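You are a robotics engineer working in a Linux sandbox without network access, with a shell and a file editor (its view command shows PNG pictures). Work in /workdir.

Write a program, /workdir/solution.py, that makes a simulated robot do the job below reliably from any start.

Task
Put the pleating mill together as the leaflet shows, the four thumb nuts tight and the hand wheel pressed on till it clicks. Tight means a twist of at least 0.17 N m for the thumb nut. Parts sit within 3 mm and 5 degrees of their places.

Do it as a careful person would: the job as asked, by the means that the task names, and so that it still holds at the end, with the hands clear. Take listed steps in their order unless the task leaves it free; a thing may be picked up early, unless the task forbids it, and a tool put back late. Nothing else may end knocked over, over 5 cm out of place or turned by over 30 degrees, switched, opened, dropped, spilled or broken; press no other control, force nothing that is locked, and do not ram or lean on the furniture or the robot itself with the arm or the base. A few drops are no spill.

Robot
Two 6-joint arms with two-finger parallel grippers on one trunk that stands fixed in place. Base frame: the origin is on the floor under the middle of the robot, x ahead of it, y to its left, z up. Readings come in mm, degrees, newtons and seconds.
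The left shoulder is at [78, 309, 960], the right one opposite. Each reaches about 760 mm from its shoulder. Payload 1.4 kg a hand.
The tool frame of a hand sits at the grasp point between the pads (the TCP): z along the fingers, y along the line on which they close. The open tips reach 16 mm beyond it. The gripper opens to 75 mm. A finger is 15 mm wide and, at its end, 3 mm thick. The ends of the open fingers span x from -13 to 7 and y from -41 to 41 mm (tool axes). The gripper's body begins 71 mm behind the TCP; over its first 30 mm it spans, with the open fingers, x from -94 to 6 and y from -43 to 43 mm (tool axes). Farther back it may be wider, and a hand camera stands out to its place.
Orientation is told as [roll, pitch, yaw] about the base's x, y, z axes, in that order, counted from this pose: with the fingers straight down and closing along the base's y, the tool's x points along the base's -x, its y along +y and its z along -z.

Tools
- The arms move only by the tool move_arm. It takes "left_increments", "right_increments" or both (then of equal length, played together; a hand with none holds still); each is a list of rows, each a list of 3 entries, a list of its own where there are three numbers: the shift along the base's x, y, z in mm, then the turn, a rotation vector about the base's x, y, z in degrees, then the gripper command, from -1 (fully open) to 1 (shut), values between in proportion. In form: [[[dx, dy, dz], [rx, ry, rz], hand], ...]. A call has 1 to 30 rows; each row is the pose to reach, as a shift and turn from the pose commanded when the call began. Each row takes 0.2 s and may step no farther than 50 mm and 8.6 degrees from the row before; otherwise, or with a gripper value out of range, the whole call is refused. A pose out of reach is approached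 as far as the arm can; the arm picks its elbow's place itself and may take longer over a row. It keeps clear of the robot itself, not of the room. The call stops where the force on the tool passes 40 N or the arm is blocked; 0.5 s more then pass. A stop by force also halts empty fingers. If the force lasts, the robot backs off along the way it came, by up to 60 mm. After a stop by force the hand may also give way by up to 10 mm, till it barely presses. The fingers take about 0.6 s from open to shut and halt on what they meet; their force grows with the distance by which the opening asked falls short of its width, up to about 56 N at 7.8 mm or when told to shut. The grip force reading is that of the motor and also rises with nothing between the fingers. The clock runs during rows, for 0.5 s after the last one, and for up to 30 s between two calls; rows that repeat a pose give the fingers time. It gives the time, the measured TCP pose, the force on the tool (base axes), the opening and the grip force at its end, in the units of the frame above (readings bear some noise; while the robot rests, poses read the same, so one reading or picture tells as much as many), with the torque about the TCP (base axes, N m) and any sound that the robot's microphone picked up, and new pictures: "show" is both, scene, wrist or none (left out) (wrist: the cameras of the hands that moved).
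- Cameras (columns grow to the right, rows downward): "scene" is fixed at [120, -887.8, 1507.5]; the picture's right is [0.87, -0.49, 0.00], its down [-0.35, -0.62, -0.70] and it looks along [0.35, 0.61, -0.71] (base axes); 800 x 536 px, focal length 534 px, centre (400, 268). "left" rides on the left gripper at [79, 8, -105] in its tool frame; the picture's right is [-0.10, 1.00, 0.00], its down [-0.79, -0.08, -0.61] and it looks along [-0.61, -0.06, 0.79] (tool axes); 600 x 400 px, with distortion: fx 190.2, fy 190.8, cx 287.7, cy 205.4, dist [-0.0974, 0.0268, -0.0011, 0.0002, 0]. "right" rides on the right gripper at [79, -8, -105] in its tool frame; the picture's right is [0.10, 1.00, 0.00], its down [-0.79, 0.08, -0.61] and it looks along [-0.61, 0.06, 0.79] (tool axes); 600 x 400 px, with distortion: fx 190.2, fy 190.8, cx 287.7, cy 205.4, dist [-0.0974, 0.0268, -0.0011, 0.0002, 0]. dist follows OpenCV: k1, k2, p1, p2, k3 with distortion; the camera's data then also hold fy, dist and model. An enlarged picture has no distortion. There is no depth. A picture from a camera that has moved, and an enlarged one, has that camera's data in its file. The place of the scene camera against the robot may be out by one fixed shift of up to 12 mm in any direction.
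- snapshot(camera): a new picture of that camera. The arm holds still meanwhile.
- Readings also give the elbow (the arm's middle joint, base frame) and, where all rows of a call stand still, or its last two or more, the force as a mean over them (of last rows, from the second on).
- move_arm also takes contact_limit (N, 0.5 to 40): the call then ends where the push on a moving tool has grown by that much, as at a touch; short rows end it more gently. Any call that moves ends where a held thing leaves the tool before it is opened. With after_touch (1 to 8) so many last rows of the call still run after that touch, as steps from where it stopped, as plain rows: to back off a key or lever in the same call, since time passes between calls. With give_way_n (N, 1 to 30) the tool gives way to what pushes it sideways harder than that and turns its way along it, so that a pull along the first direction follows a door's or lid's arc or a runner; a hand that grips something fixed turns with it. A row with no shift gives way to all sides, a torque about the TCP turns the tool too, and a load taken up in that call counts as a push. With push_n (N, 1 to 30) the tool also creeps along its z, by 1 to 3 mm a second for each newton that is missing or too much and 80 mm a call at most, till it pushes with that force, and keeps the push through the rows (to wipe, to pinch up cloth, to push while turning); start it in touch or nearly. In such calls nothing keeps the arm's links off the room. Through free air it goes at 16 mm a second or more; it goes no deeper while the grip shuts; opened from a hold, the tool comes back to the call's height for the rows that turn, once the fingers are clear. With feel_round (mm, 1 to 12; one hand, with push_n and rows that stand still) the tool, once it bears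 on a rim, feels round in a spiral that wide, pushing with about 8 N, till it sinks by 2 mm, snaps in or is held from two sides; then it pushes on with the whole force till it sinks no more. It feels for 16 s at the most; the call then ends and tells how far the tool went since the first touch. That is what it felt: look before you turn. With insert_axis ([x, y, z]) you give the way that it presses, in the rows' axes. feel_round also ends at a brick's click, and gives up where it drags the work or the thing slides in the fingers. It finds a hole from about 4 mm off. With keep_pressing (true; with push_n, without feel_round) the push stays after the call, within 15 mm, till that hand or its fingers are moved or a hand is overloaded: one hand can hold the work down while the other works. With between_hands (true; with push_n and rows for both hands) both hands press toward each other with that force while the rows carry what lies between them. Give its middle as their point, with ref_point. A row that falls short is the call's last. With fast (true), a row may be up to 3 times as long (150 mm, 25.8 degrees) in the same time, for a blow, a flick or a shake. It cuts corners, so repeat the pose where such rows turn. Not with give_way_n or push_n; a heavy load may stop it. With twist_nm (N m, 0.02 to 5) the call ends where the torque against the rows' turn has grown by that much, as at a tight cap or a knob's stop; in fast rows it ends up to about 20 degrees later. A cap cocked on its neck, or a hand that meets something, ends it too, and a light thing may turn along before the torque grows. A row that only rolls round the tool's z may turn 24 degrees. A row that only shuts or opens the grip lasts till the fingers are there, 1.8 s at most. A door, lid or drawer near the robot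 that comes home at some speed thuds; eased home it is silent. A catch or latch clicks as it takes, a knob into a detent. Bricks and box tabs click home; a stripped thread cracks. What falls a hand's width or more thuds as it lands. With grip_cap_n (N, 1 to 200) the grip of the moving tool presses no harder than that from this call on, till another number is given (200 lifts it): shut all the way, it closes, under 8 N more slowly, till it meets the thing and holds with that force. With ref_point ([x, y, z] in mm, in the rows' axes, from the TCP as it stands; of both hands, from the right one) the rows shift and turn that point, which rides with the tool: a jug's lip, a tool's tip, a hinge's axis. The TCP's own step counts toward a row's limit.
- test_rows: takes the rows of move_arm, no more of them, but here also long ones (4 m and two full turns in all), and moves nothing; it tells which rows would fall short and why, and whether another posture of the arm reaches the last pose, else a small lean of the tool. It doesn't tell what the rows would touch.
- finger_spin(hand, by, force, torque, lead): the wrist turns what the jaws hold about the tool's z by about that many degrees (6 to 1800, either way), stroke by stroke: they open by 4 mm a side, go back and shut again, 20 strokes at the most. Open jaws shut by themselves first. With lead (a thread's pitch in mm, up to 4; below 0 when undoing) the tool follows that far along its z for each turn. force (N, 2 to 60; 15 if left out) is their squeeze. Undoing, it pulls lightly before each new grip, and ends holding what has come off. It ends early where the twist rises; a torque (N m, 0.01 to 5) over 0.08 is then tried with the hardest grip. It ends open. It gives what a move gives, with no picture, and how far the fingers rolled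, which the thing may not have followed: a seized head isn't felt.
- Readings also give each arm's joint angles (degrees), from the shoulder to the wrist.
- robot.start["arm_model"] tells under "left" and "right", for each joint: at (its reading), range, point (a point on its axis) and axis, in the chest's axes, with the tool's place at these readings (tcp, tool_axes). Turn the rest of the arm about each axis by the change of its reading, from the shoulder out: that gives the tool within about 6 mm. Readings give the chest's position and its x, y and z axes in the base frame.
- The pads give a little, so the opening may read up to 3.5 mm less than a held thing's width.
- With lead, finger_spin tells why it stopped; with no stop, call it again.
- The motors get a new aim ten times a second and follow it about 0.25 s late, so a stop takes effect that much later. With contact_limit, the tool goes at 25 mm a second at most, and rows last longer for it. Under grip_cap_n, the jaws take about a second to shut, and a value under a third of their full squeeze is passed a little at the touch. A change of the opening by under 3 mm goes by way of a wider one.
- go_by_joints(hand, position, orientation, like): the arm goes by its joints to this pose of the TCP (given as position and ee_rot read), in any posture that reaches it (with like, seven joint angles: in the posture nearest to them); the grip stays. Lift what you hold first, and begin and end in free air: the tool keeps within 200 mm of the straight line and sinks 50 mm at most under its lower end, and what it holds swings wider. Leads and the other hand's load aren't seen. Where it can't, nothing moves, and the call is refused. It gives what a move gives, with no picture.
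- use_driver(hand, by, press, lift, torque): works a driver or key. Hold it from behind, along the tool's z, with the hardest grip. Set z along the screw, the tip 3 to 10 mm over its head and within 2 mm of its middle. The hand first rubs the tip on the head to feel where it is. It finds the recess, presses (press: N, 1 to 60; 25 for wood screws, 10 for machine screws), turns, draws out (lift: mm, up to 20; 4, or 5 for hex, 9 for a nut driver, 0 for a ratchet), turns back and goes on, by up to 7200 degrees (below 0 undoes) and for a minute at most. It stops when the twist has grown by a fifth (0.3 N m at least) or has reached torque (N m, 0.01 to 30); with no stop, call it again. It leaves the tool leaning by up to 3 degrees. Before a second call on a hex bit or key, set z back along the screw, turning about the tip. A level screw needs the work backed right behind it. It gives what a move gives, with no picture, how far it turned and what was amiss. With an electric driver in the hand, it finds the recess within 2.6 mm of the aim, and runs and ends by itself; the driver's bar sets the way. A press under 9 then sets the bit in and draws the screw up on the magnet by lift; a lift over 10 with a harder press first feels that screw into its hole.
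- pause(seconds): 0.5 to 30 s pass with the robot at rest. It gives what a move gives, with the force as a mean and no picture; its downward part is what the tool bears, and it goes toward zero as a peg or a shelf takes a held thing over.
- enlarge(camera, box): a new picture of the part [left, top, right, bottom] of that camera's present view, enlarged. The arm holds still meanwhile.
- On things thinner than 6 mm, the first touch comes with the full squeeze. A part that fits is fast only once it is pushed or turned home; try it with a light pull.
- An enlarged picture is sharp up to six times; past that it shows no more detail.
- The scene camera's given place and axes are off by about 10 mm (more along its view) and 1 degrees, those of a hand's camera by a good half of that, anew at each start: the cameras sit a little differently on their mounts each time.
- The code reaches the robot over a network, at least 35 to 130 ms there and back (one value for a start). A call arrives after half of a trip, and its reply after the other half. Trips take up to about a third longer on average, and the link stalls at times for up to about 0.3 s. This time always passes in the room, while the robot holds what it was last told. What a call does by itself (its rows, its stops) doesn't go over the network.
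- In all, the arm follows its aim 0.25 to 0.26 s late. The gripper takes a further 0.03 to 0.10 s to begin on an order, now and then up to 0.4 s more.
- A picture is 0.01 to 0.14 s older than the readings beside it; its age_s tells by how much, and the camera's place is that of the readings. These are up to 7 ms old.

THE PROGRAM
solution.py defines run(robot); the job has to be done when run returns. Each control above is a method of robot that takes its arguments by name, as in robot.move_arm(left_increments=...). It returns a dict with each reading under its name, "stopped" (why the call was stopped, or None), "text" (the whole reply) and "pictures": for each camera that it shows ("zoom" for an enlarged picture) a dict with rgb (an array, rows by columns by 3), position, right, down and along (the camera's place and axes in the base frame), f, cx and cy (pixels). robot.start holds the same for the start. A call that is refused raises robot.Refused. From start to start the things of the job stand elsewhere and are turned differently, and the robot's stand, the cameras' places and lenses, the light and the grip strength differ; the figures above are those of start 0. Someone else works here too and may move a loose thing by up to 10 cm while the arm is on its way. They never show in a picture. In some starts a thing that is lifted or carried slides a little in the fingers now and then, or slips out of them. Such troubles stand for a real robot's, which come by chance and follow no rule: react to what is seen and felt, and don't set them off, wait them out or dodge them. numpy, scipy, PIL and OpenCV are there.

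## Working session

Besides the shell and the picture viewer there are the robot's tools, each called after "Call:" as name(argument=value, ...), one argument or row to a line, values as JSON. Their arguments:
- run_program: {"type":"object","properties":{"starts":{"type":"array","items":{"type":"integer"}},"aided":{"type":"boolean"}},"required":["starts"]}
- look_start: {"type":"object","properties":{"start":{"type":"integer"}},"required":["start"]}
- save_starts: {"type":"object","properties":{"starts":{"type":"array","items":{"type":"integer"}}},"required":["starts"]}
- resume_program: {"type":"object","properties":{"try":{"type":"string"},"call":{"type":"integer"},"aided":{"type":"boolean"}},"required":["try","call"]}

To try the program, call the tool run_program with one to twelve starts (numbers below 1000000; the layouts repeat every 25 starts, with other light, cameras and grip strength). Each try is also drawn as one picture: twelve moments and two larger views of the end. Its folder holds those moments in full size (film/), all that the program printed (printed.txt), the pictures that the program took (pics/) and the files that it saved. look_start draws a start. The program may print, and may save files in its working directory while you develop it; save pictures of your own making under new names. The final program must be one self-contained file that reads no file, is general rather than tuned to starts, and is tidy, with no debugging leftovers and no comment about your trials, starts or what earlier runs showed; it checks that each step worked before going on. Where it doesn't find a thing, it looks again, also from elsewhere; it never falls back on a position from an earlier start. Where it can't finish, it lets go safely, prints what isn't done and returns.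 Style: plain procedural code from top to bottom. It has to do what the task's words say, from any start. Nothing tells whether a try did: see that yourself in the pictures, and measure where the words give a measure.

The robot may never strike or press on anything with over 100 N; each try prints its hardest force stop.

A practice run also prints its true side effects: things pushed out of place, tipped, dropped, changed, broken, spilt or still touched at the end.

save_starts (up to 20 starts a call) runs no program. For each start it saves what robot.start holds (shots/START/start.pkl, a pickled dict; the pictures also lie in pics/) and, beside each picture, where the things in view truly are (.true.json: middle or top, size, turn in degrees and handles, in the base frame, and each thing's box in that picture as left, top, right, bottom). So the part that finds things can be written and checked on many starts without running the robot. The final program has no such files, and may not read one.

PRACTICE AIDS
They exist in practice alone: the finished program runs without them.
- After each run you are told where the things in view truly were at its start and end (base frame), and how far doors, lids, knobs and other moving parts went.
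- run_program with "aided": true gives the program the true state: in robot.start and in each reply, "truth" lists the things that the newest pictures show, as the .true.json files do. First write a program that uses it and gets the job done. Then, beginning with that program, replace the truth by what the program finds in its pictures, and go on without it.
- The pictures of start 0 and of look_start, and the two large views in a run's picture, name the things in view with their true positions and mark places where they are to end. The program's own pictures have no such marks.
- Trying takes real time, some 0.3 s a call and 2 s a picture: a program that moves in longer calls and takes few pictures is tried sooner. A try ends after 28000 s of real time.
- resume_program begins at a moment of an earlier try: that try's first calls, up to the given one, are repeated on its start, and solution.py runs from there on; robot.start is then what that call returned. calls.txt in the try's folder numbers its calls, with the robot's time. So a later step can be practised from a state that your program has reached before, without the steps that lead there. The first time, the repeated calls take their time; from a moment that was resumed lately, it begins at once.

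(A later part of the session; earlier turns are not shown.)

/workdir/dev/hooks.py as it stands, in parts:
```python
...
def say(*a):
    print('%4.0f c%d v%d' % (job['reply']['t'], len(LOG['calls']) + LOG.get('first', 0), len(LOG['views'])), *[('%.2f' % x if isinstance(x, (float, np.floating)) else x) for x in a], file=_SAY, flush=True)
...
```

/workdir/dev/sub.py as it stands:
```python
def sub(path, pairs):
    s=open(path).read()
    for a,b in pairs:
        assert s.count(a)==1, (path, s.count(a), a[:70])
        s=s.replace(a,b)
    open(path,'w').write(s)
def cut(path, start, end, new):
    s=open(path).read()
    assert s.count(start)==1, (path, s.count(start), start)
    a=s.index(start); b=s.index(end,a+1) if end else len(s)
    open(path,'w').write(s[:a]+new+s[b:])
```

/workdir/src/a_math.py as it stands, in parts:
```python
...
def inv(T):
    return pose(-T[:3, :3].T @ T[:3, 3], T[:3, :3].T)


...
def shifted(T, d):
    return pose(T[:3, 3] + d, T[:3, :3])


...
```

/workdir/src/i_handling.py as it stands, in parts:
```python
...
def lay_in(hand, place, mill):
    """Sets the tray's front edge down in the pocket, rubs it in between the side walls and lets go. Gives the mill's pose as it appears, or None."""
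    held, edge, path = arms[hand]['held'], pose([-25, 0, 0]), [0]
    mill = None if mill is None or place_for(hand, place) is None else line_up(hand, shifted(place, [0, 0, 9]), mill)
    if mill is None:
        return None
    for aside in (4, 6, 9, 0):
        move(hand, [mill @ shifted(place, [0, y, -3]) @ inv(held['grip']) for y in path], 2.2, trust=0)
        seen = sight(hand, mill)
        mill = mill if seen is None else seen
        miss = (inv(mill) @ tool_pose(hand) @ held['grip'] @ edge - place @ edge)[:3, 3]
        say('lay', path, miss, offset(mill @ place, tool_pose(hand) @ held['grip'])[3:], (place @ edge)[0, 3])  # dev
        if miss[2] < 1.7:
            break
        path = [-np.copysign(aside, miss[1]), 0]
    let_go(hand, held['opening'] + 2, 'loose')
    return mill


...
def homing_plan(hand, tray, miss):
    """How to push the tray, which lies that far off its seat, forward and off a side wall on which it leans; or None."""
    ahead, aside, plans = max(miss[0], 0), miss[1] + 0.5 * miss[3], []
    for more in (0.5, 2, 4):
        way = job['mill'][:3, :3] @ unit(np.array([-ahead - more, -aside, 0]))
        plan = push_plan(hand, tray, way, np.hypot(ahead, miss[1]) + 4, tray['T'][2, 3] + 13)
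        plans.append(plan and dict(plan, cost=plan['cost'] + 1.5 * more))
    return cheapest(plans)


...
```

Call:
run_program(
  starts=[150,161,175,186,78,79,200,211],
)

```text
start 150: the program ran to its end; ended at 301 s after 136 calls; force stops 0; side effects: none; picture: runs/034_start150/film.png
truly, at the start (base frame, mm): steel roller middle [501.0, -353.0, 743.0], turned -16.0 degrees; brass roller middle [557.0, -366.0, 745.0], turned -21.0 degrees; slotted cheek middle [637.0, -11.0, 749.0], turned -7.0 degrees; pressure bar middle [405.0, 146.0, 726.0], turned -106.0 degrees; side guide middle [538.0, 26.0, 728.0], turned 81.0 degrees; slotted cheek middle [667.0, -287.0, 749.0], turned -125.0 degrees; pressure bar middle [534.0, 195.0, 726.0], turned 101.0 degrees; side guide middle [496.0, -46.0, 728.0], turned 127.0 degrees; feed block middle [630.0, 142.0, 738.0], turned 72.0 degrees; catch tray middle [523.0, -493.0, 731.0], turned 77.0 degrees; top plate middle [452.0, -626.0, 732.0], turned -73.0 degrees; die spring middle [386.0, 17.0, 730.0], turned -152.0 degrees; die spring middle [403.0, 99.0, 730.0], turned -146.0 degrees; die spring middle [427.0, -217.0, 730.0], turned 162.0 degrees; die spring middle [453.0, 198.0, 730.0], turned 54.0 degrees; hand wheel middle [445.0, -323.0, 747.0], turned 91.0 degrees
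truly, at the end (base frame, mm): steel roller middle [501.0, -353.0, 743.0], turned -16.0 degrees; brass roller middle [557.0, -366.0, 745.0], turned -21.0 degrees; slotted cheek middle [637.0, -11.0, 749.0], turned -7.0 degrees; pressure bar middle [405.0, 146.0, 726.0], turned -106.0 degrees; side guide middle [538.0, 26.0, 728.0], turned 81.0 degrees; slotted cheek middle [667.0, -287.0, 749.0], turned -125.0 degrees; pressure bar middle [534.0, 195.0, 726.0], turned 101.0 degrees; side guide middle [496.0, -46.0, 728.0], turned 127.0 degrees; feed block middle [630.0, 142.0, 738.0], turned 72.0 degrees; catch tray middle [602.0, -180.0, 743.0], turned -90.0 degrees; top plate middle [452.0, -626.0, 732.0], turned -73.0 degrees; die spring middle [386.0, 17.0, 730.0], turned -152.0 degrees; die spring middle [403.0, 99.0, 730.0], turned -146.0 degrees; die spring middle [427.0, -217.0, 730.0], turned 162.0 degrees; die spring middle [453.0, 198.0, 730.0], turned 54.0 degrees; hand wheel middle [445.0, -323.0, 747.0], turned 91.0 degrees
Not done: cheek, cheek, steel roller, brass roller, feed block, side guide, side guide, tray, pressure bar, pressure bar, spring, spring, spring, spring, top plate, thumb nut, thumb nut, thumb nut, thumb nut, hand wheel
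wall 658 cpu 136 views 65

start 161: the program ran to its end; ended at 358 s after 169 calls; force stops 0; side effects: none; picture: runs/034_start161/film.png
truly, at the start (base frame, mm): steel roller middle [542.0, -357.0, 743.0], turned 7.0 degrees; brass roller middle [599.0, -347.0, 745.0], turned 2.0 degrees; slotted cheek middle [560.0, 31.0, 749.0], turned -16.0 degrees; pressure bar middle [631.0, 53.0, 726.0], turned -10.0 degrees; side guide middle [618.0, 213.0, 728.0], turned -138.0 degrees; slotted cheek middle [710.0, 178.0, 749.0], turned 22.0 degrees; pressure bar middle [439.0, 147.0, 726.0], turned 62.0 degrees; side guide middle [422.0, 50.0, 728.0], turned 109.0 degrees; feed block middle [486.0, 269.0, 738.0], turned 30.0 degrees; catch tray middle [523.0, -244.0, 731.0], turned 96.0 degrees; top plate middle [541.0, -576.0, 732.0], turned -10.0 degrees; die spring middle [392.0, 88.0, 730.0], turned -100.0 degrees; die spring middle [514.0, 132.0, 730.0], turned -119.0 degrees; die spring middle [584.0, 134.0, 730.0], turned -165.0 degrees; die spring middle [437.0, -145.0, 730.0], turned -46.0 degrees; hand wheel middle [479.0, -351.0, 747.0], turned 113.0 degrees
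truly, at the end (base frame, mm): steel roller middle [542.0, -357.0, 743.0], turned 7.0 degrees; brass roller middle [599.0, -347.0, 745.0], turned 2.0 degrees; slotted cheek middle [560.0, 31.0, 749.0], turned -16.0 degrees; pressure bar middle [631.0, 53.0, 726.0], turned -10.0 degrees; side guide middle [618.0, 213.0, 728.0], turned -138.0 degrees; slotted cheek middle [710.0, 178.0, 749.0], turned 22.0 degrees; pressure bar middle [439.0, 147.0, 726.0], turned 62.0 degrees; side guide middle [422.0, 50.0, 728.0], turned 109.0 degrees; feed block middle [486.0, 269.0, 738.0], turned 30.0 degrees; catch tray middle [602.0, -131.0, 743.0], turned -90.0 degrees; top plate middle [541.0, -576.0, 732.0], turned -10.0 degrees; die spring middle [392.0, 88.0, 730.0], turned -100.0 degrees; die spring middle [514.0, 132.0, 730.0], turned -119.0 degrees; die spring middle [584.0, 134.0, 730.0], turned -165.0 degrees; die spring middle [437.0, -145.0, 730.0], turned -46.0 degrees; hand wheel middle [479.0, -351.0, 747.0], turned 113.0 degrees
Not done: cheek, cheek, steel roller, brass roller, feed block, side guide, side guide, tray, pressure bar, pressure bar, spring, spring, spring, spring, top plate, thumb nut, thumb nut, thumb nut, thumb nut, hand wheel
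wall 710 cpu 146 views 69

start 175: the program ran to its end; ended at 346 s after 143 calls; force stops 0; side effects: none; picture: runs/034_start175/film.png
truly, at the start (base frame, mm): steel roller middle [501.0, -353.0, 743.0], turned -16.0 degrees; brass roller middle [557.0, -366.0, 745.0], turned -21.0 degrees; slotted cheek middle [637.0, -11.0, 749.0], turned -7.0 degrees; pressure bar middle [405.0, 146.0, 726.0], turned -106.0 degrees; side guide middle [538.0, 26.0, 728.0], turned 81.0 degrees; slotted cheek middle [667.0, -287.0, 749.0], turned -125.0 degrees; pressure bar middle [534.0, 195.0, 726.0], turned 101.0 degrees; side guide middle [496.0, -46.0, 728.0], turned 127.0 degrees; feed block middle [630.0, 142.0, 738.0], turned 72.0 degrees; catch tray middle [523.0, -493.0, 731.0], turned 77.0 degrees; top plate middle [452.0, -626.0, 732.0], turned -73.0 degrees; die spring middle [386.0, 17.0, 730.0], turned -152.0 degrees; die spring middle [403.0, 99.0, 730.0], turned -146.0 degrees; die spring middle [427.0, -217.0, 730.0], turned 162.0 degrees; die spring middle [453.0, 198.0, 730.0], turned 54.0 degrees; hand wheel middle [445.0, -323.0, 747.0], turned 91.0 degrees
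truly, at the end (base frame, mm): steel roller middle [501.0, -353.0, 743.0], turned -16.0 degrees; brass roller middle [557.0, -366.0, 745.0], turned -21.0 degrees; slotted cheek middle [637.0, -11.0, 749.0], turned -7.0 degrees; pressure bar middle [405.0, 146.0, 726.0], turned -106.0 degrees; side guide middle [538.0, 26.0, 728.0], turned 81.0 degrees; slotted cheek middle [667.0, -287.0, 749.0], turned -125.0 degrees; pressure bar middle [534.0, 195.0, 726.0], turned 101.0 degrees; side guide middle [496.0, -46.0, 728.0], turned 127.0 degrees; feed block middle [630.0, 142.0, 738.0], turned 72.0 degrees; catch tray middle [603.0, -181.0, 743.0], turned 90.0 degrees; top plate middle [452.0, -626.0, 732.0], turned -73.0 degrees; die spring middle [386.0, 17.0, 730.0], turned -152.0 degrees; die spring middle [403.0, 99.0, 730.0], turned -146.0 degrees; die spring middle [427.0, -217.0, 730.0], turned 162.0 degrees; die spring middle [453.0, 198.0, 730.0], turned 54.0 degrees; hand wheel middle [445.0, -323.0, 747.0], turned 91.0 degrees
Not done: cheek, cheek, steel roller, brass roller, feed block, side guide, side guide, tray, pressure bar, pressure bar, spring, spring, spring, spring, top plate, thumb nut, thumb nut, thumb nut, thumb nut, hand wheel
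wall 725 cpu 160 views 63

start 186: the program ran to its end; ended at 257 s after 127 calls; force stops 0; side effects: none; picture: runs/034_start186/film.png
truly, at the start (base frame, mm): steel roller middle [542.0, -357.0, 743.0], turned 7.0 degrees; brass roller middle [599.0, -347.0, 745.0], turned 2.0 degrees; slotted cheek middle [560.0, 31.0, 749.0], turned -16.0 degrees; pressure bar middle [631.0, 53.0, 726.0], turned -10.0 degrees; side guide middle [618.0, 213.0, 728.0], turned -138.0 degrees; slotted cheek middle [710.0, 178.0, 749.0], turned 22.0 degrees; pressure bar middle [439.0, 147.0, 726.0], turned 62.0 degrees; side guide middle [422.0, 50.0, 728.0], turned 109.0 degrees; feed block middle [486.0, 269.0, 738.0], turned 30.0 degrees; catch tray middle [523.0, -244.0, 731.0], turned 96.0 degrees; top plate middle [541.0, -576.0, 732.0], turned -10.0 degrees; die spring middle [392.0, 88.0, 730.0], turned -100.0 degrees; die spring middle [514.0, 132.0, 730.0], turned -119.0 degrees; die spring middle [584.0, 134.0, 730.0], turned -165.0 degrees; die spring middle [437.0, -145.0, 730.0], turned -46.0 degrees; hand wheel middle [479.0, -351.0, 747.0], turned 113.0 degrees
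truly, at the end (base frame, mm): steel roller middle [542.0, -357.0, 743.0], turned 7.0 degrees; brass roller middle [599.0, -347.0, 745.0], turned 2.0 degrees; slotted cheek middle [560.0, 31.0, 749.0], turned -16.0 degrees; pressure bar middle [631.0, 53.0, 726.0], turned -10.0 degrees; side guide middle [618.0, 213.0, 728.0], turned -138.0 degrees; slotted cheek middle [710.0, 178.0, 749.0], turned 22.0 degrees; pressure bar middle [439.0, 147.0, 726.0], turned 62.0 degrees; side guide middle [422.0, 50.0, 728.0], turned 109.0 degrees; feed block middle [486.0, 269.0, 738.0], turned 30.0 degrees; catch tray middle [603.0, -130.0, 743.0], turned -91.0 degrees; top plate middle [541.0, -576.0, 732.0], turned -10.0 degrees; die spring middle [392.0, 88.0, 730.0], turned -100.0 degrees; die spring middle [514.0, 132.0, 730.0], turned -119.0 degrees; die spring middle [584.0, 134.0, 730.0], turned -165.0 degrees; die spring middle [437.0, -145.0, 730.0], turned -46.0 degrees; hand wheel middle [479.0, -351.0, 747.0], turned 113.0 degrees
Not done: cheek, cheek, steel roller, brass roller, feed block, side guide, side guide, tray, pressure bar, pressure bar, spring, spring, spring, spring, top plate, thumb nut, thumb nut, thumb nut, thumb nut, hand wheel
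wall 546 cpu 107 views 58

start 78: the program ran to its end; ended at 394 s after 180 calls; force stops 0; side effects: none; picture: runs/034_start78/film.png
truly, at the start (base frame, mm): steel roller middle [534.0, -268.0, 743.0], turned -9.0 degrees; brass roller middle [591.0, -275.0, 745.0], turned -14.0 degrees; slotted cheek middle [458.0, 289.0, 749.0], turned -67.0 degrees; pressure bar middle [476.0, 121.0, 726.0], turned 63.0 degrees; side guide middle [390.0, 231.0, 728.0], turned -87.0 degrees; slotted cheek middle [650.0, -109.0, 749.0], turned 121.0 degrees; pressure bar middle [576.0, 121.0, 726.0], turned -140.0 degrees; side guide middle [383.0, 156.0, 728.0], turned 178.0 degrees; feed block middle [636.0, 236.0, 738.0], turned -138.0 degrees; catch tray middle [681.0, -443.0, 731.0], turned 26.0 degrees; top plate middle [356.0, -126.0, 732.0], turned -9.0 degrees; die spring middle [458.0, 236.0, 730.0], turned 178.0 degrees; die spring middle [550.0, 37.0, 730.0], turned 26.0 degrees; die spring middle [453.0, 28.0, 730.0], turned -8.0 degrees; die spring middle [410.0, 49.0, 730.0], turned 127.0 degrees; hand wheel middle [475.0, -246.0, 747.0], turned 98.0 degrees
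truly, at the end (base frame, mm): steel roller middle [534.0, -268.0, 743.0], turned -9.0 degrees; brass roller middle [591.0, -275.0, 745.0], turned -14.0 degrees; slotted cheek middle [458.0, 289.0, 749.0], turned -67.0 degrees; pressure bar middle [476.0, 121.0, 726.0], turned 63.0 degrees; side guide middle [390.0, 231.0, 728.0], turned -87.0 degrees; slotted cheek middle [650.0, -109.0, 749.0], turned 121.0 degrees; pressure bar middle [576.0, 121.0, 726.0], turned -140.0 degrees; side guide middle [383.0, 156.0, 728.0], turned 178.0 degrees; feed block middle [636.0, 236.0, 738.0], turned -138.0 degrees; catch tray middle [552.0, -80.0, 743.0], turned 89.0 degrees; top plate middle [356.0, -126.0, 732.0], turned -9.0 degrees; die spring middle [458.0, 236.0, 730.0], turned 178.0 degrees; die spring middle [550.0, 37.0, 730.0], turned 26.0 degrees; die spring middle [453.0, 28.0, 730.0], turned -8.0 degrees; die spring middle [410.0, 49.0, 730.0], turned 127.0 degrees; hand wheel middle [475.0, -246.0, 747.0], turned 98.0 degrees
Not done: cheek, cheek, steel roller, brass roller, feed block, side guide, side guide, tray, pressure bar, pressure bar, spring, spring, spring, spring, top plate, thumb nut, thumb nut, thumb nut, thumb nut, hand wheel
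wall 830 cpu 198 views 92

start 79: the program ran to its end; ended at 334 s after 154 calls; force stops 0; side effects: none; picture: runs/034_start79/film.png
truly, at the start (base frame, mm): steel roller middle [559.0, -219.0, 743.0], turned 6.0 degrees; brass roller middle [616.0, -211.0, 745.0], turned 1.0 degrees; slotted cheek middle [430.0, 259.0, 749.0], turned -82.0 degrees; pressure bar middle [433.0, 182.0, 726.0], turned 129.0 degrees; side guide middle [487.0, 322.0, 728.0], turned -118.0 degrees; slotted cheek middle [360.0, 14.0, 749.0], turned 106.0 degrees; pressure bar middle [610.0, 137.0, 726.0], turned 160.0 degrees; side guide middle [536.0, 205.0, 728.0], turned 15.0 degrees; feed block middle [596.0, 384.0, 738.0], turned 58.0 degrees; catch tray middle [644.0, -71.0, 731.0], turned 102.0 degrees; top plate middle [397.0, -276.0, 732.0], turned -177.0 degrees; die spring middle [436.0, 413.0, 730.0], turned -149.0 degrees; die spring middle [473.0, -93.0, 730.0], turned 159.0 degrees; die spring middle [708.0, 136.0, 730.0], turned -22.0 degrees; die spring middle [603.0, 205.0, 730.0], turned 70.0 degrees; hand wheel middle [496.0, -212.0, 747.0], turned 112.0 degrees
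truly, at the end (base frame, mm): steel roller middle [559.0, -219.0, 743.0], turned 6.0 degrees; brass roller middle [616.0, -211.0, 745.0], turned 1.0 degrees; slotted cheek middle [430.0, 259.0, 749.0], turned -82.0 degrees; pressure bar middle [433.0, 182.0, 726.0], turned 129.0 degrees; side guide middle [487.0, 322.0, 728.0], turned -118.0 degrees; slotted cheek middle [360.0, 14.0, 749.0], turned 106.0 degrees; pressure bar middle [610.0, 137.0, 726.0], turned 160.0 degrees; side guide middle [536.0, 205.0, 728.0], turned 15.0 degrees; feed block middle [596.0, 384.0, 738.0], turned 58.0 degrees; catch tray middle [553.0, 20.0, 743.0], turned 91.0 degrees; top plate middle [397.0, -276.0, 732.0], turned -177.0 degrees; die spring middle [436.0, 413.0, 730.0], turned -149.0 degrees; die spring middle [473.0, -93.0, 730.0], turned 159.0 degrees; die spring middle [708.0, 136.0, 730.0], turned -22.0 degrees; die spring middle [603.0, 205.0, 730.0], turned 70.0 degrees; hand wheel middle [496.0, -212.0, 747.0], turned 112.0 degrees
Not done: cheek, cheek, steel roller, brass roller, feed block, side guide, side guide, tray, pressure bar, pressure bar, spring, spring, spring, spring, top plate, thumb nut, thumb nut, thumb nut, thumb nut, hand wheel
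wall 704 cpu 154 views 70

start 200: the program ran to its end; ended at 275 s after 133 calls; force stops 0; side effects: none; picture: runs/034_start200/film.png
truly, at the start (base frame, mm): steel roller middle [501.0, -353.0, 743.0], turned -16.0 degrees; brass roller middle [557.0, -366.0, 745.0], turned -21.0 degrees; slotted cheek middle [637.0, -11.0, 749.0], turned -7.0 degrees; pressure bar middle [405.0, 146.0, 726.0], turned -106.0 degrees; side guide middle [538.0, 26.0, 728.0], turned 81.0 degrees; slotted cheek middle [667.0, -287.0, 749.0], turned -125.0 degrees; pressure bar middle [534.0, 195.0, 726.0], turned 101.0 degrees; side guide middle [496.0, -46.0, 728.0], turned 127.0 degrees; feed block middle [630.0, 142.0, 738.0], turned 72.0 degrees; catch tray middle [523.0, -493.0, 731.0], turned 77.0 degrees; top plate middle [452.0, -626.0, 732.0], turned -73.0 degrees; die spring middle [386.0, 17.0, 730.0], turned -152.0 degrees; die spring middle [403.0, 99.0, 730.0], turned -146.0 degrees; die spring middle [427.0, -217.0, 730.0], turned 162.0 degrees; die spring middle [453.0, 198.0, 730.0], turned 54.0 degrees; hand wheel middle [445.0, -323.0, 747.0], turned 91.0 degrees
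truly, at the end (base frame, mm): steel roller middle [501.0, -353.0, 743.0], turned -16.0 degrees; brass roller middle [557.0, -366.0, 745.0], turned -21.0 degrees; slotted cheek middle [637.0, -11.0, 749.0], turned -7.0 degrees; pressure bar middle [405.0, 146.0, 726.0], turned -106.0 degrees; side guide middle [538.0, 26.0, 728.0], turned 81.0 degrees; slotted cheek middle [667.0, -287.0, 749.0], turned -125.0 degrees; pressure bar middle [534.0, 195.0, 726.0], turned 101.0 degrees; side guide middle [496.0, -46.0, 728.0], turned 127.0 degrees; feed block middle [630.0, 142.0, 738.0], turned 72.0 degrees; catch tray middle [602.0, -180.0, 743.0], turned -91.0 degrees; top plate middle [452.0, -626.0, 732.0], turned -73.0 degrees; die spring middle [386.0, 17.0, 730.0], turned -152.0 degrees; die spring middle [403.0, 99.0, 730.0], turned -146.0 degrees; die spring middle [427.0, -217.0, 730.0], turned 162.0 degrees; die spring middle [453.0, 198.0, 730.0], turned 54.0 degrees; hand wheel middle [445.0, -323.0, 747.0], turned 91.0 degrees
Not done: cheek, cheek, steel roller, brass roller, feed block, side guide, side guide, tray, pressure bar, pressure bar, spring, spring, spring, spring, top plate, thumb nut, thumb nut, thumb nut, thumb nut, hand wheel
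wall 623 cpu 119 views 65

start 211: the program ran to its end; ended at 279 s after 137 calls; force stops 0; side effects: none; picture: runs/034_start211/film.png
truly, at the start (base frame, mm): steel roller middle [542.0, -356.0, 743.0], turned 7.0 degrees; brass roller middle [599.0, -347.0, 745.0], turned 2.0 degrees; slotted cheek middle [560.0, 31.0, 749.0], turned -16.0 degrees; pressure bar middle [631.0, 53.0, 726.0], turned -10.0 degrees; side guide middle [618.0, 213.0, 728.0], turned -138.0 degrees; slotted cheek middle [710.0, 178.0, 749.0], turned 22.0 degrees; pressure bar middle [439.0, 147.0, 726.0], turned 62.0 degrees; side guide middle [422.0, 50.0, 728.0], turned 109.0 degrees; feed block middle [486.0, 269.0, 738.0], turned 30.0 degrees; catch tray middle [523.0, -243.0, 731.0], turned 96.0 degrees; top plate middle [541.0, -576.0, 732.0], turned -10.0 degrees; die spring middle [392.0, 88.0, 730.0], turned -100.0 degrees; die spring middle [514.0, 132.0, 730.0], turned -119.0 degrees; die spring middle [584.0, 134.0, 730.0], turned -165.0 degrees; die spring middle [437.0, -145.0, 730.0], turned -46.0 degrees; hand wheel middle [479.0, -351.0, 747.0], turned 113.0 degrees
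truly, at the end (base frame, mm): steel roller middle [542.0, -356.0, 743.0], turned 7.0 degrees; brass roller middle [599.0, -347.0, 745.0], turned 2.0 degrees; slotted cheek middle [560.0, 31.0, 749.0], turned -16.0 degrees; pressure bar middle [631.0, 53.0, 726.0], turned -10.0 degrees; side guide middle [618.0, 213.0, 728.0], turned -138.0 degrees; slotted cheek middle [710.0, 178.0, 749.0], turned 22.0 degrees; pressure bar middle [439.0, 147.0, 726.0], turned 62.0 degrees; side guide middle [422.0, 50.0, 728.0], turned 109.0 degrees; feed block middle [486.0, 269.0, 738.0], turned 30.0 degrees; catch tray middle [602.0, -131.0, 743.0], turned -90.0 degrees; top plate middle [541.0, -576.0, 732.0], turned -10.0 degrees; die spring middle [392.0, 88.0, 730.0], turned -100.0 degrees; die spring middle [514.0, 132.0, 730.0], turned -119.0 degrees; die spring middle [584.0, 134.0, 730.0], turned -165.0 degrees; die spring middle [437.0, -145.0, 730.0], turned -46.0 degrees; hand wheel middle [479.0, -351.0, 747.0], turned 113.0 degrees
Not done: cheek, cheek, steel roller, brass roller, feed block, side guide, side guide, tray, pressure bar, pressure bar, spring, spring, spring, spring, top plate, thumb nut, thumb nut, thumb nut, thumb nut, hand wheel
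wall 616 cpu 118 views 60
```

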